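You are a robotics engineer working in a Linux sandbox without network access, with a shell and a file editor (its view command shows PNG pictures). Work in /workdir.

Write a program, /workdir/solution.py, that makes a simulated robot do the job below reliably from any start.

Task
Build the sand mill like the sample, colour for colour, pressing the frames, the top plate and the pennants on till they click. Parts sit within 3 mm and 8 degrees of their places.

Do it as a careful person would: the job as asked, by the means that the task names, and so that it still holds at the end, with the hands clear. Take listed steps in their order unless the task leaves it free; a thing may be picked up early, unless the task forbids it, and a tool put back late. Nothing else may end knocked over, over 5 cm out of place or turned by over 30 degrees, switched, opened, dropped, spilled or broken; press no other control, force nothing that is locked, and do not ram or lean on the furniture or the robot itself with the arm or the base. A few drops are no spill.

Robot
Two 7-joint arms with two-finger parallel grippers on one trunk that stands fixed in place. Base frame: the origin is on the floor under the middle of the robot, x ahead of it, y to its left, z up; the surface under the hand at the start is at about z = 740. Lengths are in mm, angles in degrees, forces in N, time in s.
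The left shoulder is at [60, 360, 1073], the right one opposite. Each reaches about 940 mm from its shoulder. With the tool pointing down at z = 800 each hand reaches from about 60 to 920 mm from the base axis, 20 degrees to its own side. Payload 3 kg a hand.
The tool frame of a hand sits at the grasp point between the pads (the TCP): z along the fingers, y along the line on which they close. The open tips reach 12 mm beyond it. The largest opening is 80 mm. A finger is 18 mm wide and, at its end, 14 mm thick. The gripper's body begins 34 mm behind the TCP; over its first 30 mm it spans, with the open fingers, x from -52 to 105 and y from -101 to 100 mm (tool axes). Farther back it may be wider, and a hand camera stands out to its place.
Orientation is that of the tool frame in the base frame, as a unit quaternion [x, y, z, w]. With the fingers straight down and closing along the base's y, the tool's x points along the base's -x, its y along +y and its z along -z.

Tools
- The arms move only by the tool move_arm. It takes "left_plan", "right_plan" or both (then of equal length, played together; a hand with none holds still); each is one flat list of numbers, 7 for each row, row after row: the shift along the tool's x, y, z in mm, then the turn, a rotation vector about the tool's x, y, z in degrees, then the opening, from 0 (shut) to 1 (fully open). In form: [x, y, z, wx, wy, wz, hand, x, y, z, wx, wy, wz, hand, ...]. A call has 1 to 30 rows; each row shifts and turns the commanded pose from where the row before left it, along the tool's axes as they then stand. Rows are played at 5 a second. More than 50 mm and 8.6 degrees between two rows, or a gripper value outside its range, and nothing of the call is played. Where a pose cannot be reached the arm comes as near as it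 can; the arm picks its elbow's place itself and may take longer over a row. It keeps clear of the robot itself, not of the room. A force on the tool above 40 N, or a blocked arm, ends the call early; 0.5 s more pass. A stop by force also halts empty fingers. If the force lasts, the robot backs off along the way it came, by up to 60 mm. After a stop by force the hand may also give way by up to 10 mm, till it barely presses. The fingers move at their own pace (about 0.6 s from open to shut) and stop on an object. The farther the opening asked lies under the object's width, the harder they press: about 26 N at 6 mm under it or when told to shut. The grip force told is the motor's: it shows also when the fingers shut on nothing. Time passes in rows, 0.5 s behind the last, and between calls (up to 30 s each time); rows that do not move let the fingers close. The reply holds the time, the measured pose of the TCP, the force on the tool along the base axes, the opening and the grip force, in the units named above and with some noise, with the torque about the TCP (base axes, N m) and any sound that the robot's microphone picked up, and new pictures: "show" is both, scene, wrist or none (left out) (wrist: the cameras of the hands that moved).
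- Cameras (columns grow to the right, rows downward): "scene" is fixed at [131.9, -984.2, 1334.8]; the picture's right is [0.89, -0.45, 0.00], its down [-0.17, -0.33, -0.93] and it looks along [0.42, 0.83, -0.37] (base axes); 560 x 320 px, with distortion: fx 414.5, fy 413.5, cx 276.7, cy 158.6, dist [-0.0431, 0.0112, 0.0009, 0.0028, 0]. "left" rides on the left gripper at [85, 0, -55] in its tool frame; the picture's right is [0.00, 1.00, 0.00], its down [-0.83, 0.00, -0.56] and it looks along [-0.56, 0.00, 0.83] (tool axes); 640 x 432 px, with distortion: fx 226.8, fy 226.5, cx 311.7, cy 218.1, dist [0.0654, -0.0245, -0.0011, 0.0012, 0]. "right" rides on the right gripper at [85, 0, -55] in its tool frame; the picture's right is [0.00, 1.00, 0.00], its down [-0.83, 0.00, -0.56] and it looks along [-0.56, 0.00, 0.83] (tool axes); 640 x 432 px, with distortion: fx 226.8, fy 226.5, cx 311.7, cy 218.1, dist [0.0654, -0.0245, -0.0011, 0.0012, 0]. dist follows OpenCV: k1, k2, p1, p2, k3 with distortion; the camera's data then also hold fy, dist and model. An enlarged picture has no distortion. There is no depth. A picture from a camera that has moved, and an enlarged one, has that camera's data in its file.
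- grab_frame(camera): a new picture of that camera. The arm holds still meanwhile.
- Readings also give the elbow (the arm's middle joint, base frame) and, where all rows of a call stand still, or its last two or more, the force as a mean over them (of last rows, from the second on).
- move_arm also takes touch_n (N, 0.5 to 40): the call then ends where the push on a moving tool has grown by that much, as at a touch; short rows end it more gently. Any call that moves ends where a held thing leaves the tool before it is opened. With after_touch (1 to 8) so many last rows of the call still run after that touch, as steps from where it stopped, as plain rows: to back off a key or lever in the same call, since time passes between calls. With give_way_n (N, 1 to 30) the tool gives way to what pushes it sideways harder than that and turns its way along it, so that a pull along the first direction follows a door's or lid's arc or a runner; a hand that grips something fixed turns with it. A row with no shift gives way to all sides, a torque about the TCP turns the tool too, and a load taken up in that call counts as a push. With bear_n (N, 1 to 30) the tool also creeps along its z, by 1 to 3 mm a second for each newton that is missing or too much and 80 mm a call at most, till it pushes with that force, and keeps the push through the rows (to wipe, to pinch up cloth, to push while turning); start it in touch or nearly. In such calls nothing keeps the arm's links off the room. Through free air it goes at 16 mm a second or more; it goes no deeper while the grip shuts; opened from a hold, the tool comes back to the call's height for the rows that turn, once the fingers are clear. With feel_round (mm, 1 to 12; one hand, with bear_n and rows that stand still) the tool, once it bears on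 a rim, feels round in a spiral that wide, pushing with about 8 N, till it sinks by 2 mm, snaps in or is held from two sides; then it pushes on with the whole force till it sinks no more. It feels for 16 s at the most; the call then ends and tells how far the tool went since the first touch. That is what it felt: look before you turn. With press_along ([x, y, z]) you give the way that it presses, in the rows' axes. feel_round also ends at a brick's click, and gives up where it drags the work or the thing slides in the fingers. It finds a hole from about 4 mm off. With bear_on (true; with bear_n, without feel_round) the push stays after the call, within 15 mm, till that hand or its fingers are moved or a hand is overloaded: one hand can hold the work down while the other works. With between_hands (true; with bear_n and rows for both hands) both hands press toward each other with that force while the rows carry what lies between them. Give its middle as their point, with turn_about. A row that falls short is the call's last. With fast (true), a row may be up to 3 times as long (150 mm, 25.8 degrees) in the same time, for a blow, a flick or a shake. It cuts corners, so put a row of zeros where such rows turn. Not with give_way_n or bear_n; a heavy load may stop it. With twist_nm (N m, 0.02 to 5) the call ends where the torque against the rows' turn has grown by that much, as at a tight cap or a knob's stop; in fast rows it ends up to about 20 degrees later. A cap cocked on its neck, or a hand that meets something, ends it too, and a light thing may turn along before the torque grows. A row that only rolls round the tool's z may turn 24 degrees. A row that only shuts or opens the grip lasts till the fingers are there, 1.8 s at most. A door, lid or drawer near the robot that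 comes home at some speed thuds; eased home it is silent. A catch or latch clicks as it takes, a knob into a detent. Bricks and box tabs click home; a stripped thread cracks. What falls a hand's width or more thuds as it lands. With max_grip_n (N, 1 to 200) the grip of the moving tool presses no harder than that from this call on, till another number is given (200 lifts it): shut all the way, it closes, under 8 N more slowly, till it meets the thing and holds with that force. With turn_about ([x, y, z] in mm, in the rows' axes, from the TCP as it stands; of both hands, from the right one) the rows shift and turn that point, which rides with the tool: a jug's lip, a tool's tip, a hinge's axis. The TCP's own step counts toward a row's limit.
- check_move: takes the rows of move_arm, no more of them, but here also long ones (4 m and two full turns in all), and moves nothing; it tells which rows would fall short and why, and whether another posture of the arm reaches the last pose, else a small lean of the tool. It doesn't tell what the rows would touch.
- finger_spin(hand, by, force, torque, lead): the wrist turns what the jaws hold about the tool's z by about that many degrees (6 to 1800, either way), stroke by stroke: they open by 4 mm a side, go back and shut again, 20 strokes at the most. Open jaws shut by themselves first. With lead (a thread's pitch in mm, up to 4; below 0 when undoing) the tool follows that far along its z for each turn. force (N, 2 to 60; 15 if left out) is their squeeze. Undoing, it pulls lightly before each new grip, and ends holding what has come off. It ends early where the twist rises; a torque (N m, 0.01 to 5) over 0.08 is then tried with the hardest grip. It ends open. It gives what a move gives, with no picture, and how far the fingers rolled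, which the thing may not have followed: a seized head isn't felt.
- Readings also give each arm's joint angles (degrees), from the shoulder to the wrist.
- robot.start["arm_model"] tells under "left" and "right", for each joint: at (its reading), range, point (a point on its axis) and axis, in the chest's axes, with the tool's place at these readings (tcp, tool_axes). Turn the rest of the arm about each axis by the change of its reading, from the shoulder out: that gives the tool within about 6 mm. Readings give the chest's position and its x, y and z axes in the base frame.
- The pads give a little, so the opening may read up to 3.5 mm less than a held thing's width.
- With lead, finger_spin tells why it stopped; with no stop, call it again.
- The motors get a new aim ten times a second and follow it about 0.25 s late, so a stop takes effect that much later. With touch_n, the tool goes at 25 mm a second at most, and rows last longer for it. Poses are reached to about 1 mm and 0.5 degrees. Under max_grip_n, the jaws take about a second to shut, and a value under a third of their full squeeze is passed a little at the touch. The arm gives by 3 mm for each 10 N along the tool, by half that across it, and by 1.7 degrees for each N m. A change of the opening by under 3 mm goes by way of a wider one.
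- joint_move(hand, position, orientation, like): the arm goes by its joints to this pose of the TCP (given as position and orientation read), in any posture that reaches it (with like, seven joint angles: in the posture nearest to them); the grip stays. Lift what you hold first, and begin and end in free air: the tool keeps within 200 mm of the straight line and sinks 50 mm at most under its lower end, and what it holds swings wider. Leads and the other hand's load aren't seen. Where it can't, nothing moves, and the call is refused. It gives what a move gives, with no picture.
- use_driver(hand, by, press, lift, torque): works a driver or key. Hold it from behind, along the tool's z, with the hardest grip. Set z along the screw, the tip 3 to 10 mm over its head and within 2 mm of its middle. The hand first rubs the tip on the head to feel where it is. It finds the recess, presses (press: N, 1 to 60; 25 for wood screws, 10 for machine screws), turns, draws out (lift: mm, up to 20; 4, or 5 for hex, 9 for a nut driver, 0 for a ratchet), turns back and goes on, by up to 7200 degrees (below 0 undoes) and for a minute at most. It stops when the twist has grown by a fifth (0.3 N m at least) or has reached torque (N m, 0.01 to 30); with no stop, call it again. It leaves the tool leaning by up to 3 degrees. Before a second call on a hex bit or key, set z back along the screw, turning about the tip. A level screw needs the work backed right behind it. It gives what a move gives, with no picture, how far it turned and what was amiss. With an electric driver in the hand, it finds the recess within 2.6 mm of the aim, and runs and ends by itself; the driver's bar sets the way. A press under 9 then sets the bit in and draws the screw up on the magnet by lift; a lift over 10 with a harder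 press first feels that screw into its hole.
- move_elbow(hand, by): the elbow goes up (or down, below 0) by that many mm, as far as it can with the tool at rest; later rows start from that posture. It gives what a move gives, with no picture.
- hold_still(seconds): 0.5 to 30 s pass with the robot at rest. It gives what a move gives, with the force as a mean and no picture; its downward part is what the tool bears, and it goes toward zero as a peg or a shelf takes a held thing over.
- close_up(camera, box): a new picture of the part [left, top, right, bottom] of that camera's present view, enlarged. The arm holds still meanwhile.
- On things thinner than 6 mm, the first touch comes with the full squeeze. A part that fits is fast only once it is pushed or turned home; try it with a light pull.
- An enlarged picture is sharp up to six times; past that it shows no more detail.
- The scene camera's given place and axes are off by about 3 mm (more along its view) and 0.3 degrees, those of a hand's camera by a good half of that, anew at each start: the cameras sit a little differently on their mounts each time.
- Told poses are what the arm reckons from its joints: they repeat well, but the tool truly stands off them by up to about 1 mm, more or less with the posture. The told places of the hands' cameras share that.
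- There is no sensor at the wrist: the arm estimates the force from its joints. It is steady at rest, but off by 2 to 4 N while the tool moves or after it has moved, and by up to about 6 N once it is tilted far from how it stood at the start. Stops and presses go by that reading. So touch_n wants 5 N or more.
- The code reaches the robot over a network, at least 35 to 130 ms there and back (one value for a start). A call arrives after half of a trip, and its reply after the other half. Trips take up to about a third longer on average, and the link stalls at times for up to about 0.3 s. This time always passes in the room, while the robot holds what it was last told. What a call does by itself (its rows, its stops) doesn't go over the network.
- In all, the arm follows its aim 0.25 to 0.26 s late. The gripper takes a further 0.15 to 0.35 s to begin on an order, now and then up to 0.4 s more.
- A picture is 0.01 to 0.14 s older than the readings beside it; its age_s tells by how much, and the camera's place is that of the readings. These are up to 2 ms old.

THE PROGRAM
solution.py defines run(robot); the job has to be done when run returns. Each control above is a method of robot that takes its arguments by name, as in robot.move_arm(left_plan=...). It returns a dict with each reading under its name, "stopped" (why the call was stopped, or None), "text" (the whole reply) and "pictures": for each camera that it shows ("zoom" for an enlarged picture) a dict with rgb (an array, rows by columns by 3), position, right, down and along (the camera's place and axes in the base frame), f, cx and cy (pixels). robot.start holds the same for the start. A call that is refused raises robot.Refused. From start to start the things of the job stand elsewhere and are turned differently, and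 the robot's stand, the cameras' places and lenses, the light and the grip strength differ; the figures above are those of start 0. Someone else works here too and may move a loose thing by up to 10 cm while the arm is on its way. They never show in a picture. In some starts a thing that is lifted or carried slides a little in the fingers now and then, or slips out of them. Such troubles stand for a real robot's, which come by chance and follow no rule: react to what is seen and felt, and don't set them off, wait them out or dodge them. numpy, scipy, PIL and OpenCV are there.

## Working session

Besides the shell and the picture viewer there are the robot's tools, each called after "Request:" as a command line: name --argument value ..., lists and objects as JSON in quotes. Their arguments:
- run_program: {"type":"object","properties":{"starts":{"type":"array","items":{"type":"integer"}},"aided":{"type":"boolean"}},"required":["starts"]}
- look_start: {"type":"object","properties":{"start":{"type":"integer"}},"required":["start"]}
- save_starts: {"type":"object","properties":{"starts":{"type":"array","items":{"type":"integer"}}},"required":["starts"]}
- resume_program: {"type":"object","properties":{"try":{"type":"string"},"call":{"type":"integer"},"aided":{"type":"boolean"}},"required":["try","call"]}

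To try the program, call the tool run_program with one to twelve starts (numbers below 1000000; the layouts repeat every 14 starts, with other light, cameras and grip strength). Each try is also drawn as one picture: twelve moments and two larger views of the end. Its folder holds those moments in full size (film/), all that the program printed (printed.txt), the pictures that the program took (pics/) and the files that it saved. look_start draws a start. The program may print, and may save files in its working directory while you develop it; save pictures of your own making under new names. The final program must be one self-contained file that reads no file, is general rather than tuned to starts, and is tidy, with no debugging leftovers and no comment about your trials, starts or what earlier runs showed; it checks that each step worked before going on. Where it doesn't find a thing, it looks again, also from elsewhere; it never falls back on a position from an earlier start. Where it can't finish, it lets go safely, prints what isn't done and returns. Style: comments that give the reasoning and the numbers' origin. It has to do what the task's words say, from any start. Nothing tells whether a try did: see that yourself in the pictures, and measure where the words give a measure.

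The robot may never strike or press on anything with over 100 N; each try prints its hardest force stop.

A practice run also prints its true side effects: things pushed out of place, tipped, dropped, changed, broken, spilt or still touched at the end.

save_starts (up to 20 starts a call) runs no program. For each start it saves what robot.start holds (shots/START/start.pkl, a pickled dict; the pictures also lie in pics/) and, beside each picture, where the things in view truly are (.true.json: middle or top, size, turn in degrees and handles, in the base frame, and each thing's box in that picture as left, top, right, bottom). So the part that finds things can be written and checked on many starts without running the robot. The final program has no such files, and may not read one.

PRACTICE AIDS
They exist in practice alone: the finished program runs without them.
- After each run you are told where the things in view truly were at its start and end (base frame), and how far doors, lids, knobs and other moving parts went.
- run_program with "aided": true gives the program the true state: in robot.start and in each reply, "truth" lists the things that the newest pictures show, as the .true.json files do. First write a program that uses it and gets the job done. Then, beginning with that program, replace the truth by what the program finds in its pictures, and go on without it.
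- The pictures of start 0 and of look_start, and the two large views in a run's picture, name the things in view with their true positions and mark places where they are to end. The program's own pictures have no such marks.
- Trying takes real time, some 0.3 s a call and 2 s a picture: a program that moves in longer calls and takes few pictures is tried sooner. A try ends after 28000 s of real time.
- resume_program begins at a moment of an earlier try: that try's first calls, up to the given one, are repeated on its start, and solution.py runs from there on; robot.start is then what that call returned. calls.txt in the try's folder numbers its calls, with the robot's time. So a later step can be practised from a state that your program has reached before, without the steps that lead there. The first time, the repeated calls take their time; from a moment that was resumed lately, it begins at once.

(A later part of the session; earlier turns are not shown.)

```bash
cd /workdir && cat src/g_bench.py; cat src/b_parts.py
```

```text
# ----------------------------------------------------------------------------------------------
# Knowing where everything is
# ----------------------------------------------------------------------------------------------

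BOARD_LEVEL = 740 - TABLE_Z                          # in the base frame: the board lies on the table
# Places to look from: position of the TCP, yaw and lean.  The first three show the whole board,
# the others look round and over the mill.
LOOKOUTS = [((-190, -108, 285), 90, 8), ((0, -115, 285), 90, 10), ((190, -108, 285), 90, 8),
            ((-170, 20, 230), 40, 10), ((60, -90, 300), 100, 15), ((-60, -150, 200), 90, 0),
            ((230, -130, 200), 90, 0), ((-230, -130, 200), 90, 0)]
BEFORE_MILL = ((-5, -130, 290), 90, 30)
NOT_FOUND = 'it was not found'


class Part:
    def __init__(self, kind, colours, base=None, seat=(0, 0, 0)):
        self.kind, self.colours = kind, tuple(colours.split())
        self.base, self.seat = base, shift(seat)     # the part that it goes on, and where on it
        self.pose = None                             # None while it is unknown or in a hand
        self.last_seen = np.zeros(3)
        self.done = False                            # whether it is in its seat,
        self.pressed = False                         # and has clicked there if it is of a kind that does
        self.shifts = 0                              # how often it has been set aside
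        self.troubles = collections.Counter()

    def __str__(self):
        return f'{self.colours[-1]} {self.kind.name}'

    @property
    def finished(self):
        return self.done and (self.pressed or not self.kind.clicks)

    @property
    def given_up(self):
        return max(self.troubles.values(), default=0) >= 4 or sum(self.troubles.values()) + self.shifts >= 16

    @property
    def thing(self):
        return self.kind.shape, self.pose

    @property
    def looks(self):
        return self.kind.shape, self.colours, self.pose

    @property
    def design(self):
        """Its place on a foot that stands at the origin."""
        return self.base.design @ self.seat if self.base else pose()

    @property
    def place(self):
        return (self.base.pose if self.base.done else self.base.place) @ self.seat


def mill_parts():
    """The foot, then the parts in an order in which each can still be lowered into its place."""
    foot = base = Part(FOOT, 'teal')
    parts = [foot, Part(PAN, 'white', foot, (TOWER_X, 0, 4.4)), Part(PAIL, 'purple', foot, (RING_X, 0, 4.4))]
    seat = (TOWER_X, 0, FOOT_TOP)
    for frame_colour, wheel_colour in (('blue', 'yellow'), ('red', 'pink'), ('green', 'orange')):
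        base, seat = Part(FRAME, frame_colour, base, seat), (0, 0, FRAME_HEIGHT)
        parts += [base, Part(WHEEL, wheel_colour, base, (0, 0, AXLE_Z))]
    plate = Part(PLATE, 'white', base, seat)
    hopper = Part(HOPPER, 'yellow', plate, (0, 0, 1))
    return (parts + [plate, hopper, Part(SIEVE, 'green', hopper, (0, 0, 33.2))]
            + [Part(PENNANT, 'white red', plate, (44 * a, 0, 10)) for a in (1, -1)])


class Bench:
    """The two arms and what is known of the things before them.  One arm works at a time."""

    def __init__(self, robot):
        self.arms = [Arm(robot, side, shift(0, 0, BOARD_LEVEL)) for side in ('left', 'right')]
        self.arm = None
        self.foot, *self.parts = mill_parts()
        self.sample = [(p.kind.shape, shift(SAMPLE_AT) @ p.design) for p in (self.foot, *self.parts)]
        self.load = None                             # the part in the hand, and its pose in the tool frame
        self.held = None

    def things(self, *but):
        return FIXTURES + self.sample + [p.thing for p in (self.foot, *self.parts)
                                         if p.pose is not None and p not in but]

    def loose(self):
        return [p for p in self.parts if not p.done and p.pose is not None]

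    def top(self):
        """The highest part so far on the tower's axis."""
        return [p for p in (self.foot, *self.parts) if p.done and p.kind not in (PAN, PAIL, WHEEL, PENNANT)][-1]

    def travel(self, goal):
        """Takes the empty hand to the goal, or a loaded one to a safe height over it."""
        arm, relief, load = self.arm, Relief(self.things()), ()
        if self.load:
            load = room_for(self.load.kind, self.held)
            goal = relief.above(goal, load)
        route = relief.route(arm, arm.tool, goal, arm.opening, load)
        if arm.flipped and (route is None or arm.short_at(route) is not None):
            if route:
                arm.play(between(arm.aim, route[0], 20, 8))
            arm.unwind()
            route = relief.route(arm, arm.tool, goal, arm.opening, load)
        if route is None:
            raise Trouble('no free way')
        arm.follow(route, 30 if self.load else 45)

    def use(self, arm):
        if self.arm not in (None, arm):
            self.travel(self.arm.rest)
        self.arm = arm

    def find_foot(self):
        """Sets the work frame on the bare foot; the sample's foot is too built over to pass for it."""
        for arm in self.arms:
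            arm.calibrate()
        for yaw in (None, 0, 35, -35):
            finds = [(0, None)]
            for arm in self.arms:
                if yaw is not None:
                    arm.go(hand_pose(arm.rest[:3, 3], yaw, 15))
                wide = arm.look(apply(arm.tool @ CAMERA, [(-200, -200, 100), (200, 200, 100)]))
                for spot in spots(wide, 'teal', [])[:3]:
                    view = arm.look_at(FOOT.shape, shift(spot - FOOT.shape.centre), 45)
                    finds.append(recognise(view, FOOT, self.foot.colours, spot, [], [(0,)], 60))
            score, found = max(finds, key=first)
            if score > LIKELY:
                self.centre_on(found)
                self.foot.done = True
                for arm in self.arms:
                    arm.go(arm.rest)
                    arm.balance()
                return
        raise Trouble('the foot of the mill was not found')

    def centre_on(self, foot):
        for arm in self.arms:
            arm.work = arm.work @ shift(*foot[:2, 3], 0) @ turn(Z, heading(foot[:3, 0]))
            arm.aim = arm.tool
        self.foot.pose = pose()

    def go_to_lookout(self, lookout):
        position, yaw, lean = lookout
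        for back in (0, 30, 60, 90):
            T = hand_pose(position - back * Y, yaw, lean + back / 10)
            cost, arm = min(((arm.posture(T[None])[0][0] + (arm is not self.arm), arm)
                             for arm in self.arms), key=first)
            if cost < 3.5:
                break
        self.use(arm)
        arm.opening = WIDEST
        self.travel(T)

    def strip(self, x):
        """A picture of the table's whole depth, round this x."""
        return self.arm.look([(x + 130 * a, y, z) for a in SIDES for y, z in ((-180, -12), (180, 60))])

    def survey(self):
        """Measures the foot once more from nearer by, reads the sample and finds the loose parts."""
        self.go_to_lookout(LOOKOUTS[1])
        view = self.arm.look_at(FOOT.shape, pose(), 15)
        score, found = recognise(view, FOOT, self.foot.colours, FOOT.shape.centre, [], [(0,)], 15)
        if score > LIKELY:
            self.centre_on(found)
        for k in (1, 0, 2) if self.arm is self.arms[0] else (1, 2, 0):
            x = LOOKOUTS[k][0][0]
            self.go_to_lookout(LOOKOUTS[k])
            if k == 2:
                self.read_sample()
            self.scan(x)

    def read_sample(self):
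        """Gives the frames and the wheels their order by the colours seen on the sample."""
        view = self.arm.look(np.add(SAMPLE_AT, [(-80, -40, 0), (80, 40, PLATE_Z), (80, -40, PLATE_Z)]))
        for kind in (FRAME, WHEEL):
            parts = [p for p in self.parts if p.kind is kind]
            looks = [(p.colours, p.pose, p.last_seen) for p in parts]
            shown = np.zeros((3, 3))
            for level, part in enumerate(parts):
                points = apply(shift(SAMPLE_AT) @ part.design, kind.shape.points[::3])
                pixels = view.project(points[view.in_sight(points, self.sample)])
                if len(pixels):
                    shown[level] = [sample(view.tint(look[0]), pixels[None]).mean() for look in looks]
            order = max(itertools.permutations(range(3)), key=lambda o: shown[range(3), o].sum())
            for part, k in zip(parts, order):
                part.colours, part.pose, part.last_seen = looks[k]

    def identify(self, view, parts, near, reach):
        """Which of these parts is near this point?  Toppled poses are tried only if others fail."""
        best = (0, None, None)
        for groups in (UPRIGHT, TOPPLED):
            if best[0] < SURE:
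                for part in {p.kind: p for p in parts[::-1]}.values():
                    found = recognise(view, part.kind, part.colours, near, self.things(part), groups, reach)
                    best = max(best, (*found, part), key=first)
        return best

    def credible(self, view, part, T):
        """A white part is easily fancied on the grey board.  A dull one counts only once a search has failed."""
        shape, others = part.kind.shape, self.things(part)
        return 'white' not in part.colours or shows_all_round(view, shape, part.colours, T, others) and (
            part.kind is PENNANT or part.troubles[NOT_FOUND] or outshines(view, shape, T, others))

    def try_spot(self, view, parts, spot):
        """Takes the pose of whichever of these parts a close look shows to be at the spot."""
        score, T, part = self.identify(view, parts, spot, 35)
        if score < 0.2:
            return
        close = self.arm.look_at(part.kind.shape, T, 14)
        score, T, part = self.identify(close, parts if score < SURE else [part], apply(T, part.kind.shape.centre), 12)
        if score < LIKELY or apply(T, part.kind.shape.centre)[1] < TABLE[0, 1]:
            return
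        known = any(p.kind is part.kind and p.pose is not None and close_to(p.kind, p.pose, T, 10, 181)
                    for p in self.parts)
        if not known and self.credible(close, part, T):
            part.pose, part.last_seen = T, T[:3, 3]

    def scan(self, x):
        """On a strip of the table, forgets the parts that have gone and looks for all missing ones."""
        view = self.strip(x)
        for part in self.loose():
            if abs(part.pose[0, 3] - x) < 120:
                score = support(view, *part.looks, self.things(part))
                if score is not None and score < LIKELY:
                    self.measure(part)
        for colour in [*PLASTICS, 'white']:
            tried = []
            while len(tried) < 5:
                missing = [p for p in self.parts if p.pose is None and colour in p.colours]
                fresh = [s for s in (spots(view, colour, self.things()) if missing else [])
                         if on_table(s) and abs(s[0] - x) < 150 and all(norm(s - t) > 25 for t in tried)]
                if not fresh:
                    break
                tried.append(fresh[0])
                self.try_spot(view, missing, fresh[0])

    def look_on_mill(self, part):
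        top = self.top()
        spot = np.array([TOWER_X, 0, apply(top.pose, top.kind.shape.hull)[:, 2].max() + 10])
        self.go_to_lookout((spot + (0, -50, 80), 90, 10))
        self.try_spot(self.arm.look_at(FRAME.shape, shift(spot - FRAME.shape.centre), 40), [part], spot)

    def look_from(self, lookout):
        with contextlib.suppress(Trouble):
            self.go_to_lookout(lookout)
            self.scan(lookout[0][0] + 200 * np.cos(np.radians(lookout[1])))

    def look_round(self, part):
        """Looks over the whole board again, first where this part was; others may have moved, too."""
        for lookout in sorted(LOOKOUTS[:3], key=lambda l: abs(l[0][0] - part.last_seen[0])):
            self.look_from(lookout)

    def search(self, part):
        """Looks for a part that the look round the board has not shown: on the mill, then from elsewhere."""
        with contextlib.suppress(Trouble):
            self.look_on_mill(part)
        for lookout in LOOKOUTS[3:] + LOOKOUTS[:3]:
            if part.pose is None:
                self.look_from(lookout)
        if part.pose is None:
            raise Trouble(NOT_FOUND)

    def measure(self, part):
        """Takes a loose part's pose afresh from close by; forgets it if the part is not there."""
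        kind, others = part.kind, self.things(part)
        view = self.arm.look_at(*part.thing, 10)
        score, T = settle(view, kind, part.colours, refine(view, kind, part.colours, part.pose, others), others)
        if close_to(kind, part.pose, part.place, 5, 30):         # on its seat, its height is known
            P = fit_seated(view, kind, part.colours, part.pose, others)
            score, T = max((score, T), (likeness(view, kind, part.colours, P, others), P), key=first)
        if score < SURE:
            near = apply(part.pose, kind.shape.centre)
            score, T = max((score, T), self.identify(view, [part], near, 15)[:2], key=first)
        there = score > LIKELY and (close_to(kind, T, part.pose, 7, 15) or self.credible(view, part, T))
        part.pose = T if there else None

    def measure_held(self):
        """Takes the pose of the part in the hand, and says whether it could be made out.

        It may have swung between the pads or slid down as far as they are long.  The distance of a
        thin pennant is hard to see, so there a pose near the known one is favoured.
        """
        kind, colours, tool = self.load.kind, self.load.colours, self.arm.tool
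        guess = tool @ self.held

        def rated(T, favour=0.0):
            return favour + (support(view, kind.shape, colours, T) or 0), T

        view = self.arm.look_at(kind.shape, guess, 6)
        options = [rated(refine(view, kind, colours, guess, (), (5, 5, 5, 5, 5, 5))),
                   rated(refine(view, kind, colours, guess, (), UNMOVED), 0.12 * (kind is PENNANT))]
        if likeness(view, kind, colours, options[0][1]) < SURE:
            swings = [(tool @ turn(Y, a) @ turn(Z, b) @ self.held)[:3, :3]
                      for a in range(-48, 49, 6) for b in (-10, 0, 10)]
            for slid in (0, 12, 24):
                guesses = sweep(view, kind.shape, colours, apply(guess, kind.shape.centre) - slid * Z, swings, 18)
                options += [rated(with_flag(view, T, guess, ()) if kind is PENNANT else T, -0.05)
                            for T in best_fits(view, kind.shape, colours, guesses[:6], ())[:1]]
        score, T = max(options, key=first)
        centre, known = (apply(P, kind.shape.centre) for P in (T, guess))
        if norm(centre - known) < 2:                 # so small a change in its distance is mostly noise
            ray = unit(centre - view.eye)
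            T = shift(0.75 * ((known - centre) @ ray) * ray) @ T
        self.held = inv(tool) @ T
        return score > LIKELY

    def measure_base(self, base):
        """Takes the pose of the part of the mill that is to be built on, and says whether it could.

        From elsewhere it may have looked 3 mm off, so the fit begins at several places.
        """
        shape, colours, known = base.looks
        others = self.things(base) + [(self.load.kind.shape, self.arm.tool @ self.held)]
        view = self.arm.look_at(shape, known, 6)
        guesses = [known] + [shift(2.5 * side * axis) @ known for axis in (X, Y) for side in SIDES]
        T = best_fits(view, shape, colours, guesses, others, (5, 5, 0.5, 0.05, 0.05, 3), (3, 2.5, 2, 1.2, 0.8, 0.6))[0]
        seen = (support(view, shape, colours, T, others) or 0) > LIKELY
        if seen:
            base.pose = levelled(base.kind, T)
        return seen


# ----------------------------------------------------------------------------------------------
# The toy.  Its sizes were taken from close pictures of the parts.  A part's origin is the middle
# of its underside (a wheel's: its middle), with x along the foot and z up as it sits on the mill.
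# ----------------------------------------------------------------------------------------------

SIDES = (-1, 1)
TOWER_X, RING_X = -21, 43                            # on the foot
FOOT_TOP, FRAME_HEIGHT = 24, 52
AXLE_Z, DISC_X = 29, 20.6                            # a wheel's height in its frame, and its discs' outer faces
PEGS = [(29 * a, 15 * b) for a in SIDES for b in SIDES]


def peg(x, y, z, height=6):
    return lathe([(3, z), (3, z + height - 2), (1.9, z + height)], (x, y), sides=10)


def foot_solids():
    solids = [tray(63.9, 33.8, [(1.8, 0), (1.8, 3.5), (0.9, 4.4)]),
              lathe([(17.7, 4.4), (17.7, 10.4), (14.6, 10.4), (14.6, 4.4)], (RING_X, 0))]
    for a in SIDES:
        solids += [block((TOWER_X + 23 * a, TOWER_X + 35 * a), (-23.8, 23.8), (4.4, 23.4)),
                   block((TOWER_X - 20, TOWER_X + 20), (26.1 * a, 29.1 * a), (4.4, 7.9))]
    return solids + [peg(TOWER_X + x, y, 23.4, 6.6) for x, y in PEGS]


def frame_solids():
    half = [(24, 0), (24, FRAME_HEIGHT), (8, FRAME_HEIGHT), (4.2, 45.5), (4.2, 25.4)]
    wall = half + [(-y, z) for y, z in half[::-1]]
    return ([prism(wall, x, x + 12, axis=0) for x in (-35, 23)]
            + [block((-23, 23), (20 * a, 24 * a), (0, 6)) for a in SIDES]
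            + [peg(x, y, FRAME_HEIGHT) for x, y in PEGS])


def wheel_solids():
    paddle = block((-18.4, 18.4), (-0.95, 0.95), (-17.4, 17.4))
    return ([lathe([(3.4, -37.9), (3.4, 37.9)], axis=0, sides=12)]
            + [lathe([(18, x), (18, x + 2.2)], axis=0) for x in (-DISC_X, DISC_X - 2.2)]
            + [apply(turn(X, 60 * k), paddle) for k in range(3)])


class Kind:
    """What is the same for all parts of one make."""

    def __init__(self, name, shape, pinches=(), entry=0, inside=0, sides=(), likes=(), axis=None, presses=()):
        self.name, self.shape, self.clicks = name, shape, bool(presses)
        self.pinches = pinches       # (middle of the pads, closing direction, width, dislike)
        self.presses = presses       # where to click it home: (middle of the tips, direction, opening)
        self.entry = entry           # how far above its seat it, or a finger, first meets the mill
        self.inside = inside         # and how far above it no rim or peg can hold it up any more
        self.sides = sides           # its tilt when on its side, then tilts from which it tips to that
        self.axis = axis             # it may be turned at will about this axis
        self.likes = [pose()] + list(likes)          # other turns that leave it the same
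        self.paint = np.zeros(len(shape.points))     # which of a part's colours each point has


def all_round(step):
    return [turn(Z, a)[:3, 1] for a in range(0, 180, step)]


HALF_TURN = [turn(Z, 180)]
MAKESHIFT = 10                       # dislike of a hold that only serves to get a part out of a corner
FOOT = Kind('foot', Shape(foot_solids()))
FRAME = Kind(
    'frame', Shape(frame_solids()),
    [((0, y, z), X, 70, y / 14) for y in (0, 14) for z in (10, 24, 34, 43)]
    + [((29, 0, z), Y, 48, 2) for z in (10, 24, 34, 43)]
    + [((29, y, z), X, 12, 3) for y in (-15, 0, 15) for z in (14, 30, 44)],
    entry=6, inside=3.3, sides=(90, 75, 105), likes=HALF_TURN,
    presses=[((0, 0, 58), unit((x, y, 0)), 51) for x, y in PEGS[:2]])      # on two opposite pegs
# Pads that meet only the paddles' tips squeeze a wheel out, so they take the axle or a disc.  The
# axle's ends are best: held by them, the wheel is centred between the walls of its frame.
WHEEL = Kind(
    'wheel', Shape(wheel_solids()),
    [((0, 0, 0), X, 76, 0), ((12.3, 0, 0), Y, 36, 8), ((19.5, 0, 0), Y, 36, 2),
     ((0, 0, 14.5), X, 41, 1), ((32, 0, 0), Y, 7, MAKESHIFT)],
    entry=31, inside=5.3, likes=HALF_TURN, axis=X)
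PLATE = Kind(
    'top plate',
    Shape([block((-54, 54), (-24, 24), (0, 10))] + [peg(44 * a, 0, 10, 8) for a in SIDES],
          [(x, y, z, r, side) for z, side in ((0, -1), (10, 1))
           for x, y, r in [(0, 0, 9.1)] + [(x, y, 3.3) for x, y in PEGS]]),
    [((x, 0, z), Y, 48, x / 15) for x in (0, 10, 25, 44) for z in (9.5, 3)]
    + [((44, 0, 19.5), way, 6, MAKESHIFT) for way in all_round(30)],
    entry=6, inside=3.3, sides=(90,), likes=HALF_TURN, presses=[((0, 0, 10), way, 20) for way in all_round(45)])
PAN = Kind(
    'pan',
    Shape([tray(18, 21, [(2.5, 0), (4, 1.5), (4, 15.4), (3.4, 16), (2.6, 16), (2, 15.4), (2, 3.2)])]),
    [((0, 0, z), way, width, 0) for way, width in ((Y, 50), (X, 44)) for z in (15, 11, 5)]
    + [((0, 24, 14), Y, 2, MAKESHIFT), ((21, 0, 14), X, 2, MAKESHIFT)],
    entry=20, inside=2.9, sides=(90, 80, 100), likes=HALF_TURN)
# Its rim is pinched with no more than a fingertip's corner: a leaning finger that goes deeper wedges in it.
PAIL = Kind(
    'pail', Shape([lathe([(13.3, 0), (13.8, 1), (14, 10), (16, 28), (14.2, 28), (12.6, 2)])]),
    [((0, 0, 22.5), Y, 32, 0), ((0, 0, 7), Y, 29, 1), ((0, 12.5, 32.7), Y, 5, MAKESHIFT)],
    entry=6, inside=4.3, sides=(86, 100, 110), axis=Z)
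HOPPER = Kind(
    'hopper',
    Shape([lathe([(8, 0), (8, 9), (13, 9), (13, 12.4), (27, 30), (27, 40), (24.8, 40), (24.8, 31),
                  (6, 12), (6, 0.5)])]),
    [((0, 0, 34), Y, 54, 0), ((0, 0, 30), Y, 54, 1), ((0, 0, -1), Y, 16, 4),
     ((0, 25, 41), Y, 4, MAKESHIFT)],
    entry=9, inside=5.3, sides=(58, 70, 80, 90, 100), axis=Z)
SIEVE = Kind(
    'sieve',
    Shape([lathe([(22, 0), (22, 6.8), (27, 6.8), (27, 17), (24.8, 17), (24.8, 9), (20.5, 9),
                  (20.5, 2)])]),
    [((0, 0, z), Y, 54, (16 - z) / 2) for z in (16, 12, 8)] + [((0, 25, 19), Y, 4, MAKESHIFT)],
    entry=7, inside=5.3, sides=(90, 80, 70), axis=Z)
FLAG_SOLID = prism([(43.1, 1.8), (58.9, 1.8), (50.9, 21.7)], -1, 1, axis=1)
PENNANT = Kind(
    'pennant', Shape([lathe([(8, 0), (8, 15)], sides=20), lathe([(2, 15), (2, 60.3)], sides=12), FLAG_SOLID]),
    [((0, 0, 27), way, 4, 0) for way in all_round(15)] + [((0, 0, 9), way, 16, 0) for way in all_round(30)]
    + [((4, 0, z), Y, 4, 7) for z in (40, 52)],
    entry=8, inside=4.3, sides=(96,), presses=[(60.3 * Z + 7 * way, way, 0) for way in all_round(45)])
PENNANT.paint[(PENNANT.shape.points[:, 0] > 2.1) & (PENNANT.shape.points[:, 2] > 40)] = 1   # the flag
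FLAG = Shape([FLAG_SOLID], spacing=1.0)
BESIDE_MAST = Shape([lathe([(3.2, 15), (3.2, 61)], sides=12)])       # where the mast's edges could pass for the flag's

PLATE_Z = FOOT_TOP + 3 * FRAME_HEIGHT

# The work frame has its origin under the middle of the foot, x towards the pail's ring and y
# towards the wall.  The work board and its fixtures are laid out round the foot like this.
BOARD = np.array([(-280, -125), (280, 130)])
TABLE = np.array([(-301, -168), (480, 181)])
NEXT_BOARD_X = 300
TABLE_Z, WALL_Y = -12, 186
BOARD_GREY = np.array([1.04, 1.0, 0.91])             # its red, green and blue under a plain camera
SAMPLE_AT = (194.5, 78, 0)
TABLE_TOP = Shape([block(*TABLE.T, (TABLE_Z - 1, TABLE_Z))], spacing=50)
BOARDS = Shape([block(x, BOARD[:, 1], (TABLE_Z, 0)) for x in (BOARD[:, 0], (NEXT_BOARD_X, TABLE[1, 0]))],
               spacing=50)
CORNER_BLOCKS = Shape([block((x0 * a, 74 * a), (y0 * b, 44 * b), (0, 11))
                       for a in SIDES for b in SIDES for x0, y0 in ((52, 37.5), (67.5, 22))])
RAILS = Shape([block((-22, 22), (11 * a, 15 * a), (0, 3.5)) for a in SIDES])
FIXTURES = ([(CORNER_BLOCKS, shift(at)) for at in ((0, 0, 0), SAMPLE_AT)]
            + [(RAILS, shift(x, y, 0)) for x, y in ((-129, 2), (-229, 2), (-206, -81))]
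            + [(Shape([block((123, 193), (12, 30), (0, 0.2))]), pose())]        # the sample's label
            + [(Shape([peg(0, 0, 0, 8)]), shift(x, -95, 0)) for x in (164, 227)]
            + [(Shape([lathe([(15, 0), (15, 10), (9, 10), (9, 0.1)], sides=16)]), shift(231, -25, 0))])


def floor_z(points, margin=0.0):
    """Height of the board or the table under each point; the boards count `margin` larger."""
    x, y = points[..., 0], points[..., 1]
    along = ((x > BOARD[0, 0] - margin) & (x < BOARD[1, 0] + margin)) | (x > NEXT_BOARD_X - margin)
    return np.where(along & (y > BOARD[0, 1] - margin) & (y < BOARD[1, 1] + margin), 0.0, TABLE_Z)
```

```bash
cd /workdir && cat src/e_arm.py; cat dev/runlib.py; cat env.sh build.sh
```

```text
# ----------------------------------------------------------------------------------------------
# The arms
# ----------------------------------------------------------------------------------------------

CAMERA = pose(np.array([(0, 1, 0), (-0.8271, 0, -0.5621), (-0.5621, 0, 0.8271)]).T, (85, 0, -55))
WIDEST = 80
WRIST_BACK, WRIST_ASIDE = 207, 88                    # the wrist's middle from the TCP, by the arm model
ELBOW_REACH = 125                                    # how far the elbow's housing stands out to the side
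FINGER = Shape([prism([(13, -40), (27, -40), (26, -20), (15, -3), (14, 12), (0, 12), (0, -4), (5, -5), (12.5, -17)],
                      -10, 10, axis=0)])
PALM = Shape([block((-20, 21), (-101, 101), (-60, -33.5))], spacing=20)
# The left gripper in its tool frame, as measured with the other hand's camera: palm, the box behind
# it, camera, camera rod, knob, cable and wrist.  The right gripper is its mirror image.
BODY = [np.array([[(18, -102, z), (middle, 0, z), (end, y, z), (-end, y, z), (-middle, 0, z), (-18, -102, z)]
                  for z, middle, end, y in ((-100, 31, 27, 97), (-34, 19, 18, 100))]),
        block((-52, -20), (-16, 16), (-83, -43)), apply(CAMERA, block((-13, 13), (-13, 13), (-24, 0))),
        prism([(-102, 28), (-92, 28), (-69, 84), (-80, 84)], -5, 5, axis=1),
        block((-35, 35), (0, 89), (-143, -102)), block((-6, 6), (-104, 0), (-126, -82)),
        lathe([(45, -165), (45, -95)], sides=12)]
BODY_POINTS = surface_points(triangles_of(BODY), 8)


class Trouble(Exception):
    """A step did not go as planned."""


class Touch(Trouble):
    """The hand, or what it holds, has met something."""


def hand_pose(position, yaw, lean=0):
    """Fingers down, the camera looking towards `yaw`; a lean points the fingers that way, too."""
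    return shift(position) @ turn(Z, yaw) @ turn(Y, 180 - lean)


def raised(T, height):
    return shift(0, 0, height) @ T


def between(A, B, step, degrees):
    """Poses from after A up to B, at most so far apart."""
    count = int(max(norm(B[:3, 3] - A[:3, 3]) / step, norm(turn_between(A, B)) / degrees)) + 1
    return [blend(A, B, (k + 1) / count) for k in range(count)]


def rows_along(poses, step):
    return [T for A, B in zip(poses, poses[1:]) if not np.allclose(A, B, atol=1e-3)
            for T in between(A, B, step, 8)] or poses[:1]


def plan_rows(poses, gap):
    return [float(number) for A, B in zip(poses, poses[1:])
            for number in (*(inv(A) @ B)[:3, 3], *turn_between(A, B), min(1, gap / WIDEST))]


class PadEdges:
    """Those edges of the black pads that the hand's camera sees, in the form that `fit` takes."""

    def __init__(self, gap):
        lines = np.array([[(9, 9.45, -3.6), (9, 9.45, 8.2)], [(9, 3, 9.7), (9, 8.7, 9.7)],
                          [(-9, 2, -5.1), (-9, 5.5, -5.1)]]) + (0, gap / 2, 0)
        lines = np.vstack([lines, lines * (1, -1, 1)])
        self.edge = np.vstack([np.linspace(a, b, 20) for a, b in lines])
        self.tangent = np.repeat(unit(lines[:, 1] - lines[:, 0]), 20, axis=0)
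        self.length, self.centre = np.ones(len(self.edge)), np.zeros(3)

    def edges_seen(self, eye):
        return np.arange(len(self.edge)), True


class Arm:
    """One arm with its gripper and camera.  All poses are in the work frame."""

    def __init__(self, robot, side, work):
        self.robot, self.side, self.work = robot, side, work
        self.reading = dict(robot.start)
        self.lens = robot.start['pictures'][side]
        self.mount, self.gains = CAMERA, np.ones(3)
        self.mirror = 1 if side == 'left' else -1
        self.body = BODY_POINTS * (1, self.mirror, 1)
        self.aim, self.opening = self.tool, WIDEST   # what the arm was last told
        self.heard = ''                              # all sounds so far
        model = robot.start['arm_model'][side]
        self.shoulder_in_base = np.add(robot.start['chest position'], model['point'][1])
        # The arms mirror each other, so their last joints count in opposite senses.
        sense = -np.sign(np.dot(model['axis'][6], model['tool_axes'][2]))
        self.twist_range = sorted(sense * np.array(model['range'][6]))
        self.easy_joints = list(model['at'])

    def read(self, name):
        return np.array(self.reading[f'{self.side}_{name}'], float)

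    @property
    def tool(self):
        rotation = Rotation.from_quat(self.read('orientation')).as_matrix()
        return inv(self.work) @ pose(rotation, self.read('position'))

    @property
    def gap(self):
        return float(self.read('finger_gap'))

    @property
    def lag(self):
        """How far the tool is held up over its aim: 1 mm for about 2 N, and steadier than the told force."""
        return (self.tool - self.aim)[2, 3]

    @property
    def flipped(self):
        """Passing through nearly straight, the wrist may roll over to the forearm's other side."""
        return abs(self.read('joint angles')[4]) > 90

    @property
    def shoulder(self):
        return apply(inv(self.work), self.shoulder_in_base)

    @property
    def rest(self):
        """A pose close before the shoulder, where the hand is out of the other arm's way."""
        return inv(self.work) @ hand_pose(self.shoulder_in_base * (1, 0.95, 1) + (210, 0, 7), 0)

    # Reach

    def lowest_at(self, positions):
        """Near the shoulder the hand stays as high as at rest, since the elbow folds no farther."""
        return self.rest[2, 3] - 350 * ramp(norm((positions - self.shoulder)[:, :2]), 290, 430)

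    def forearm(self, wrists):
        """Its direction with the elbow on top.  By the arm model, the upper arm is 327 and the forearm
        393 mm long, and the forearm's axis misses the elbow by 12 degrees."""
        span, outward = norm(wrists - self.shoulder)[..., None], unit(wrists - self.shoulder)
        dip = np.arccos(np.clip((span ** 2 + 393 ** 2 - 327 ** 2) / (2 * span * 393), -1, 1)) + np.radians(12)
        return outward * np.cos(dip) - unit(square_to(Z, outward)) * np.sin(dip)

    def inward(self, positions, axes):
        """The side of the tool's axis on which the wrist sits: about where the forearm comes from.

        Where the wrist is nearly straight, the arm rather swings its elbow and keeps to the shoulder's side.
        """
        flanges = positions - WRIST_BACK * axes
        back = unit(square_to((self.shoulder - flanges) * (1, 1, 0), axes))
        return unit(0.6 * back - square_to(self.forearm(flanges + WRIST_ASIDE * back), axes))

    def twist(self, tools):
        """About the last joint's angle in these poses, anticlockwise as seen from above."""
        inward = self.inward(tools[..., :3, 3], tools[..., :3, 2])
        x, y = (dot(tools[..., :3, k], inward) for k in (0, 1))
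        middle = np.mean(self.twist_range)
        return middle + wrap(np.degrees(np.arctan2(y, x)) - middle)

    def posture(self, tools):
        """How awkward each pose is (infinite if out of reach), and points along wrist and forearm.

        The last two points are where the wrist's hub gets to if the elbow has drifted either way.
        """
        axes = tools[:, :3, 2]
        inward = self.inward(tools[:, :3, 3], axes)
        sideways = self.mirror * np.cross(inward, axes)          # the forearm holds the wrist from this side
        flange = tools[:, :3, 3] - WRIST_BACK * axes
        wrist = flange + WRIST_ASIDE * inward
        span, forearm = norm(wrist - self.shoulder), self.forearm(wrist)
        back = unit(square_to((self.shoulder - flange) * (1, 1, 0), axes))
        bend = np.degrees(np.arcsin(-dot(forearm, back)))
        spare = np.ptp(self.twist_range) / 2 - np.abs(self.twist(tools) - np.mean(self.twist_range))
        cost = (4 * ramp(span, 680, 712) ** 2 + 2 * ramp(spare, 35, 8) + ramp(spare, 160, 0) / 2
                + 4 * ramp(dot(inward, back), 0.87, 0.5) + 4 * ramp(bend, 15, -24))
        cost[(span > 712) | (spare < 8) | (bend < -24)] = np.inf
        links = [flange, wrist, wrist - 90 * forearm, wrist - 200 * forearm, wrist - 90 * forearm + 70 * sideways]
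        hubs = [wrist + 85 * sideways + k * (inward - sideways) for k in (0, -28, 28)]
        return cost, np.stack(links + hubs, axis=1)

    def way(self, A, B):
        """Poses from after A to B on a straight line, turning the way that the last joint allows."""
        twists = self.twist(A), self.twist(B)
        count = int(max(abs(twists[1] - twists[0]), angle(A[:3, 2], B[:3, 2])) / 40) + 1
        poses = []
        for share in np.arange(1, count) / count:
            position, axis = ((A + share * (B - A))[:3, k] for k in (3, 2))
            axis = unit(axis)
            x = apply(turn(axis, -np.interp(share, (0, 1), twists)), self.inward(position, axis))
            poses.append(pose(np.c_[x, np.cross(axis, x), axis], position))
        return poses + [B]

    def short_at(self, poses):
        """Asks the robot about a run of poses; gives the index of the first that it cannot reach."""
        rows = plan_rows([self.aim] + poses[:30], self.opening)
        try:
            text = self.robot.check_move(**{f'{self.side}_plan': rows})['text']
        except self.robot.Refused:
            return None
        short = re.search(r'fall short: row (\d+)', text)
        return int(short[1]) - 1 if short else None

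    # Moving

    def take(self, reply):
        self.reading.update(reply)
        self.heard += str(reply.get('heard') or '')

    def play(self, poses, **options):
        """Moves through the poses, one to a row.  Gives the reason if it ended early."""
        for k in range(0, len(poses), 30):
            rows = plan_rows([self.aim] + poses[k:k + 30], self.opening)
            reply = self.robot.move_arm(**{f'{self.side}_plan': rows}, **options)
            self.take(reply)
            if reply['stopped'] or 'out of reach' in reply['text']:
                self.aim = self.tool
                return reply['stopped'] or 'out of reach'
            self.aim = poses[k:k + 30][-1]
        return None

    def go(self, *poses, step=40, **options):
        """Moves through free air, easing into the last pose."""
        rows = rows_along([self.aim, *poses], step)
        rows[-1:] = between(([self.aim] + rows)[-2], rows[-1], 20, 4)
        ended = self.play(rows, **options)
        if ended:
            raise (Touch if 'force' in ended else Trouble)(ended)
        self.aim = self.tool                         # so that small errors do not add up

    def nudge(self, *vector):
        """Shifts the aim while in touch with something; the arm then acts as a spring."""
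        ended = self.play([shift(*vector) @ self.aim])
        if ended:
            raise Trouble(ended)

    def open_to(self, gap):
        self.opening = min(gap, WIDEST)
        ended = self.play([self.aim] * 2)
        if ended:
            raise Trouble(ended)

    def raise_elbow(self):
        """The elbow drifts aside from move to move, but the room for the arm is reckoned with it on top."""
        outward = apply(self.work @ self.tool, -WRIST_BACK * Z) - self.shoulder_in_base
        if abs((self.read('elbow') - self.shoulder_in_base) @ unit(np.cross(outward, Z))) > 55:
            self.take(self.robot.move_elbow(hand=self.side, by=200))
            self.aim = self.tool

    def follow(self, route, step=45):
        """Goes along a route in stages, so short that the elbow cannot drift to the wall in one.

        It drifts by up to 15 mm a row, or 45 mm with the wrist nearly straight.
        """
        rows = rows_along([self.aim, *route], step)
        while rows:
            room = WALL_Y - ELBOW_REACH - apply(inv(self.work), self.read('elbow'))[1]
            count = int(np.clip(room / np.interp(self.read('joint angles')[5], (20, 60), (45, 15)), 1, 12))
            self.go(*rows[:count], step=48)
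            self.raise_elbow()
            rows = rows[count:]

    def unwind(self):
        """Frees a flipped wrist: straight up, then by the joints to the rest pose."""
        self.play(between(self.tool, raised(self.tool, (self.rest - self.tool)[2, 3]), 40, 8))
        rest = self.work @ self.rest
        try:
            self.take(self.robot.joint_move(hand=self.side, position=rest[:3, 3].tolist(), like=self.easy_joints,
                                            orientation=Rotation.from_matrix(rest[:3, :3]).as_quat().tolist()))
        except self.robot.Refused:
            raise Trouble('the wrist is locked') from None
        self.aim = self.tool

    def wait(self, seconds):
        self.take(self.robot.hold_still(seconds=seconds))

    # Looking

    def look(self, points):
        """An enlarged picture of the part of the camera's view in which these points lie."""
        tool = self.tool
        seen = apply(inv(tool @ self.mount), points)
        flat = np.clip(seen[:, :2] / np.maximum(seen[:, 2:], 10), -1.4, 1.4)
        k1, k2 = self.lens.get('dist', (0, 0))[:2]
        flat *= np.polyval((k2, k1, 1), norm(flat) ** 2)[:, None]
        pixels = flat * self.lens['f'] + (self.lens['cx'], self.lens['cy'])
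        size = np.array(self.lens['rgb'].shape[1::-1])
        half = np.clip(np.ptp(pixels, axis=0), size / 6, size) / 2     # sharp up to six times
        middle = np.clip((pixels.min(axis=0) + pixels.max(axis=0)) / 2, half, size - half)
        box = [int(v) for v in (*(middle - half), *(middle + half))]
        reply = self.robot.close_up(camera=self.side, box=box)
        self.take(reply)
        hand = [(FINGER, tool @ turn(Z, a) @ shift(0, self.gap / 2, 0)) for a in (0, 180)]
        return View(reply['pictures']['zoom'], tool @ self.mount, self.gains, hand + [(PALM, tool)])

    def look_at(self, shape, T, margin):
        corners = apply(T, shape.hull)
        return self.look(np.vstack([corners + margin * s * axis for s in SIDES for axis in (X, Y, Z)]))

    def calibrate(self):
        """The camera sits up to 3 mm off its stated place; the pads in its picture tell by how much."""
        pads, tool = PadEdges(self.gap), self.tool
        view = self.look(apply(tool, np.vstack([pads.edge * 1.15 + 6 * s * Z for s in SIDES])))
        view.hand = []
        seen = fit(view, pads, ('black',), tool, (), (3, 3, 3, 0.001, 0.001, 0.001),
                   (6, 5, 3, 2, 1.2, 0.8, 0.5))
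        error = (inv(tool) @ seen)[:3, 3]
        if support(view, pads, ('black',), seen) > 0.5:
            self.mount = shift(-error) @ self.mount

    def balance(self):
        """Takes out the camera's colour cast by the grey of the board."""
        view = self.look_at(BOARDS, pose(), 0)
        board = view.rgb[view.outline([(BOARDS, pose())]) > 0]
        if len(board) > 5000:
            grey = np.median(board, axis=0) / BOARD_GREY
            self.gains = np.clip(self.gains * grey.mean() / grey, 0.75, 1.3)
exec(open('/workdir/dev/lib.py').read())
def load(run, n):
    run = run if os.path.isdir(run) else sorted(glob.glob(f'/workdir/runs/{run}*'))[0]
    d = pickle.load(open(f'{run}/v{n:03d}.pkl', 'rb'))
    f = sorted(glob.glob(f'{run}/pics/*_zoom.png'), key=lambda s: int(os.path.basename(s).split('_')[0]))[n - 1]
    pic = dict(d['pic'], rgb=cv2.imread(f)[..., ::-1])
    v = View(pic, d['camera'], d['gains'], list(zip([FINGER, FINGER, PALM], d['hand'])))
    parts = mill_parts()
    for p, T, dn in zip(parts, d['poses'], d['done']): p.pose, p.done = T, dn
    d['parts'] = parts; d['tool'] = d['hand'][2] if d['hand'] else None
    d['loadpart'] = None if d['load'] is None else parts[1 + d['load']]
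    smp = [(p.kind.shape, shift(SAMPLE_AT) @ p.design) for p in parts]
    d['things'] = lambda *but: FIXTURES + smp + [p.thing for p in parts if p.pose is not None and p not in but]
    return v, d
def overlay(run, n, nxt=True, plain=False):
    v, d = load(run, n)
    e = d
    if nxt:
        try: e = load(run, n + 1)[1]
        except Exception: pass
    th = [(p.kind.shape, p.colours, p.pose, e['things'](p)) for p in e['parts'] if p.pose is not None and (d['load'] is None or p is not e['parts'][1 + d['load']])]
    if d['load'] is not None:
        th.append((d['loadpart'].kind.shape, d['loadpart'].colours, d['tool'] @ e['held']))
    im = draw(v, [] if plain else th)
    cv2.putText(im, f'{n}', (5, 20), 0, .7, (0, 255, 255), 2)
    return im
def tile(ims, path, cols=3, w=620):
    h = max(int(i.shape[0] * w / i.shape[1]) for i in ims); h = min(h, w)
    out = np.zeros((h * ((len(ims) + cols - 1) // cols), w * min(cols, len(ims)), 3), np.uint8)
    for k, i in enumerate(ims):
        s = min(w / i.shape[1], h / i.shape[0]); i = cv2.resize(i, None, fx=s, fy=s, interpolation=cv2.INTER_AREA)
        out[k // cols * h:k // cols * h + i.shape[0], k % cols * w:k % cols * w + i.shape[1]] = i
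    cv2.imwrite(path, out)
class FakeRobot:
    Refused = Exception
    def __init__(self): self.start = pickle.load(open(sorted(glob.glob('/workdir/shots/*/start.pkl'))[0], 'rb'))
    def check_move(self, **k): return dict(text='')
def builder(d):
    b = Builder(FakeRobot())
    for p, T, dn in zip((b.foot, *b.parts), d['poses'], d['done']): p.pose, p.done = T, dn
    for a in b.arms: a.work = d['work']
    b.load = None if d['load'] is None else b.parts[d['load']]; b.held = d['held']
    return b
def fmtt(T): return f'{T[:3, 3].round()} yaw{heading(-T[:3, 0]):.0f} pitch{np.degrees(np.arcsin(-T[2, 0])):.0f} roll{np.degrees(np.arcsin(T[2, 1])):.0f}'
def fmt(T): return 'None' if T is None else f'{T[:3, 3]} y{heading(T[:3, 0]):.1f} t{angle(T[:3, 2], Z):.1f}'
export OMP_NUM_THREADS=1 OPENBLAS_NUM_THREADS=1
#!/bin/bash
# build.sh [final]
cd /workdir; cat src/*.py > solution.py; [ "$1" = final ] || cat dev/hooks.py >> solution.py
python3 -c "import ast;ast.parse(open('solution.py').read())" && wc -l solution.py
```

```bash
cd /workdir && . ./env.sh && python3 /tmp/t6.py; cat dev/sum.sh; cat dev/hooks.py | head -120
```

```text
[0.96 1.   1.05]
[0.96 1.   1.05]
[0.96 1.   1.05]
0.5863109936172282 0.8184502 0.3402950648966604
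[[43.92  0.42  0.74]
 [46.21  0.59  0.88]
 [47.25  0.82  0.95]
 [56.56  0.94  0.96]
 [64.07  1.    0.99]]
True False
243.68256 218.43103
#!/bin/bash
for d in $(ls -dv /workdir/runs/$1_*); do echo "== $(basename $d) snaps $(grep -c 'heard.*snap' $d/log.txt) moves $(grep -c MOVE $d/log.txt) misses $(grep -c 'lower False' $d/log.txt)"; grep -E "heard|!!|STOP|CHECK|CRASH|Error" $d/log.txt | grep -v "heard snap$" | sed -E 's/ +/ /g' | cut -c1-${W:-150}; done


# ---- development hooks (not part of the final program) ----
import time as _time, pickle as _pickle, traceback as _tb
np.set_printoptions(precision=1, suppress=True, linewidth=200)
_S = dict(b=None, n=0, t=0, calls=0, t0=_time.process_time(), truth={})
_log = open('log.txt', 'w')
def log(*a): _log.write(f"[{_S['t']:.0f}s c{_S['calls']} p{_S['n']}] " + ' '.join(map(str, a)) + '\n'); _log.flush()
_print = print
def print(*a): log('!!', *a)
def fmt(T): return 'None' if T is None else f'{T[:3, 3]} y{heading(T[:3, 0]):.1f} t{angle(T[:3, 2], Z):.1f}'
def fmtt(T): return f'{T[:3, 3].round()} yaw{heading(-T[:3, 0]):.0f} pitch{np.degrees(np.arcsin(-T[2, 0])):.0f} roll{np.degrees(np.arcsin(T[2, 1])):.0f}'
def _wrap(cls, name):
    def deco(f):
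        old = getattr(cls, name); setattr(cls, name, lambda self, *a, **k: f(old, self, *a, **k))
    return deco
@_wrap(Arm, 'take')
def _(old, self, reply):
    old(self, reply); _S['t'] = reply.get('time_s', _S['t']); _S['calls'] += 1
    if reply.get('heard'): log('  heard', reply['heard'])
    if reply.get('stopped') or 'joint' in str([v for k, v in reply.items() if 'reach' in k]) or 'short by' in reply['text']: log('  STOP', self.side, reply['stopped'], [v for k, v in reply.items() if 'reach' in k], fmtt(self.tool), self.read('joint angles'))
    if reply.get('truth') and reply.get('pictures'): _S['truth'] = reply['truth']
    if f'{self.side}_joint angles' in reply: _Q.append((self.side, self.work, self.tool, self.read('joint angles'), self.read('elbow')))
_Q = []
@_wrap(Arm, 'short_at')
def _(old, self, poses):
    r = old(self, poses); _S['calls'] += 1
    if r is not None: log('  short at', r, 'of', len(poses), self.side, fmtt(poses[r]), 'cost', self.posture(poses[r][None])[0], 'twist %.0f' % self.twist(poses[r]), _S.get('why'))
    return r
@_wrap(View, '__init__')
def _(old, self, picture, camera, gains=1.0, hand=()):
    old(self, picture, camera, gains, hand); _S['n'] += 1; _S['view'] = self; b = _S['b']
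    _pickle.dump(dict(pic={k: picture[k] for k in ('f', 'cx', 'cy')}, camera=camera, gains=gains, hand=[T for _, T in hand], work=b.arms[0].work, truth=_S['truth'],
                      poses=[p.pose for p in (b.foot, *b.parts)], done=[p.done for p in (b.foot, *b.parts)], load=b.load and b.parts.index(b.load), held=b.held), open(f"v{_S['n']:03d}.pkl", 'wb'))
def terr(part, T):
    if T is None or not _S['truth']: return ''
    c = apply(T, part.kind.shape.centre); W = inv(_S['b'].arms[0].work)
    e = [c - apply(W, t['centre']) for t in _S['truth'] if t['name'].startswith(part.colours[-1]) and t['name'].endswith(part.kind.name)]
    return f'err{min(e, key=norm)}' if e else ''
@_wrap(Bench, 'identify')
def _(old, self, view, parts, near, reach):
    t = _time.process_time(); r = old(self, view, parts, near, reach); log('  identify', near.round(), reach, '->', r[2], '%.2f' % r[0], fmt(r[1]), terr(r[2], r[1]), '%.1fs' % (_time.process_time() - t)); return r
@_wrap(Bench, 'centre_on')
def _(old, self, foot): old(self, foot); log('foot', fmt(foot), 'mounts', *[(a.mount - CAMERA)[:3, 3] for a in self.arms])
@_wrap(Bench, 'read_sample')
def _(old, self): old(self); log('sample', *[p.colours[0] for p in self.parts[2:8]])
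@_wrap(Bench, 'measure')
def _(old, self, part):
    P = part.pose; r = old(self, part); T = part.pose
    log('  measure', part, fmt(T), '' if T is None else f'moved{(T - P)[:3, 3]} s{likeness(_S["view"], part.kind, part.colours, T, self.things(part)):.2f}', terr(part, T)); return r
@_wrap(Bench, 'measure_held')
def _(old, self):
    P = self.held; r = old(self); part = self.load; T = alike(part.kind, self.held, P)
    log('  held d', (T - P)[:3, 3], P[:3, :3] @ turn_between(P, T), 'gap', self.arm.gap, f's{likeness(_S["view"], part.kind, part.colours, self.arm.tool @ self.held):.2f}', terr(part, self.arm.tool @ T)); return r
@_wrap(Bench, 'measure_base')
def _(old, self, base):
    P = base.pose; r = old(self, base); o = self.things(base) + ([(self.load.kind.shape, self.arm.tool @ self.held)] if self.load else [])
    log('  base', base, fmt(base.pose), 'd', (base.pose - P)[:3, 3], 's%.2f' % (support(_S['view'], base.kind.shape, base.colours, base.pose, o) or -1), terr(base, base.pose)); return r
@_wrap(Builder, 'lower')
def _(old, self, kind, target):
    c = _S['calls']; r = old(self, kind, target); log('  lower', r, 'off', (self.arm.tool - target)[:3, 3], 'F', self.arm.read('ft_force'), 'calls', _S['calls'] - c); return r
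@_wrap(Builder, 'carry_out')
def _(old, self, part, move):
    log('MOVE', part, 'seat' if move.seats else 'ASIDE', move.arm.side, 'cost %.1f w%.0f s%.0f' % (move.cost, move.width, move.slide), fmtt(move.pick), '->', fmtt(move.put)); return old(self, part, move)
@_wrap(Builder, '__init__')
def _(old, self, robot): _S['b'] = self; old(self, robot)
_run = run
def run(robot):
    cm = robot.check_move
    def check(**k):
        r = cm(**k); _S['why'] = r['text'][r['text'].find('('):][:110]; return r
    try: robot.check_move = check
    except Exception: pass
    try: _run(robot)
    except Exception: log('CRASH', _tb.format_exc())
    log('END cpu %.0f' % (_time.process_time() - _S['t0'])); _pickle.dump(_Q, open('joints.pkl', 'wb'))
@_wrap(Builder, 'bear_down')
def _(old, self, part):
    c = _S['calls']; _S['trace'] = []
    try: return old(self, part)
    finally: log('  press', part, self.arm.side, fmtt(self.arm.tool), 'calls', _S['calls'] - c, *_S['trace'][-2:]); _S['trace'] = None
@_wrap(Arm, 'nudge')
def _(old, self, *v):
    old(self, *v)
    if _S.get('trace') is not None: _S['trace'].append('z%.1f/lag%.1f/F%s' % (self.tool[2, 3], (self.tool - self.aim)[2, 3], self.read('ft_force').round().astype(int)))
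@_wrap(Builder, 'check')
def _(old, self, part, *a):
    global close_to
    ct = close_to
    def spy(kind, A, B, *b): log('  check', part, (apply(A, kind.shape.centre) - apply(B, kind.shape.centre)), turn_between(alike(kind, A, B), B), 's%.2f' % support(_S['view'], kind.shape, part.colours, A, self.things(part))); return ct(kind, A, B, *b)
    close_to = spy
    try: return old(self, part, *a)
    except Trouble: log('  CHECK FAILED', part); raise
    finally: close_to = ct
```

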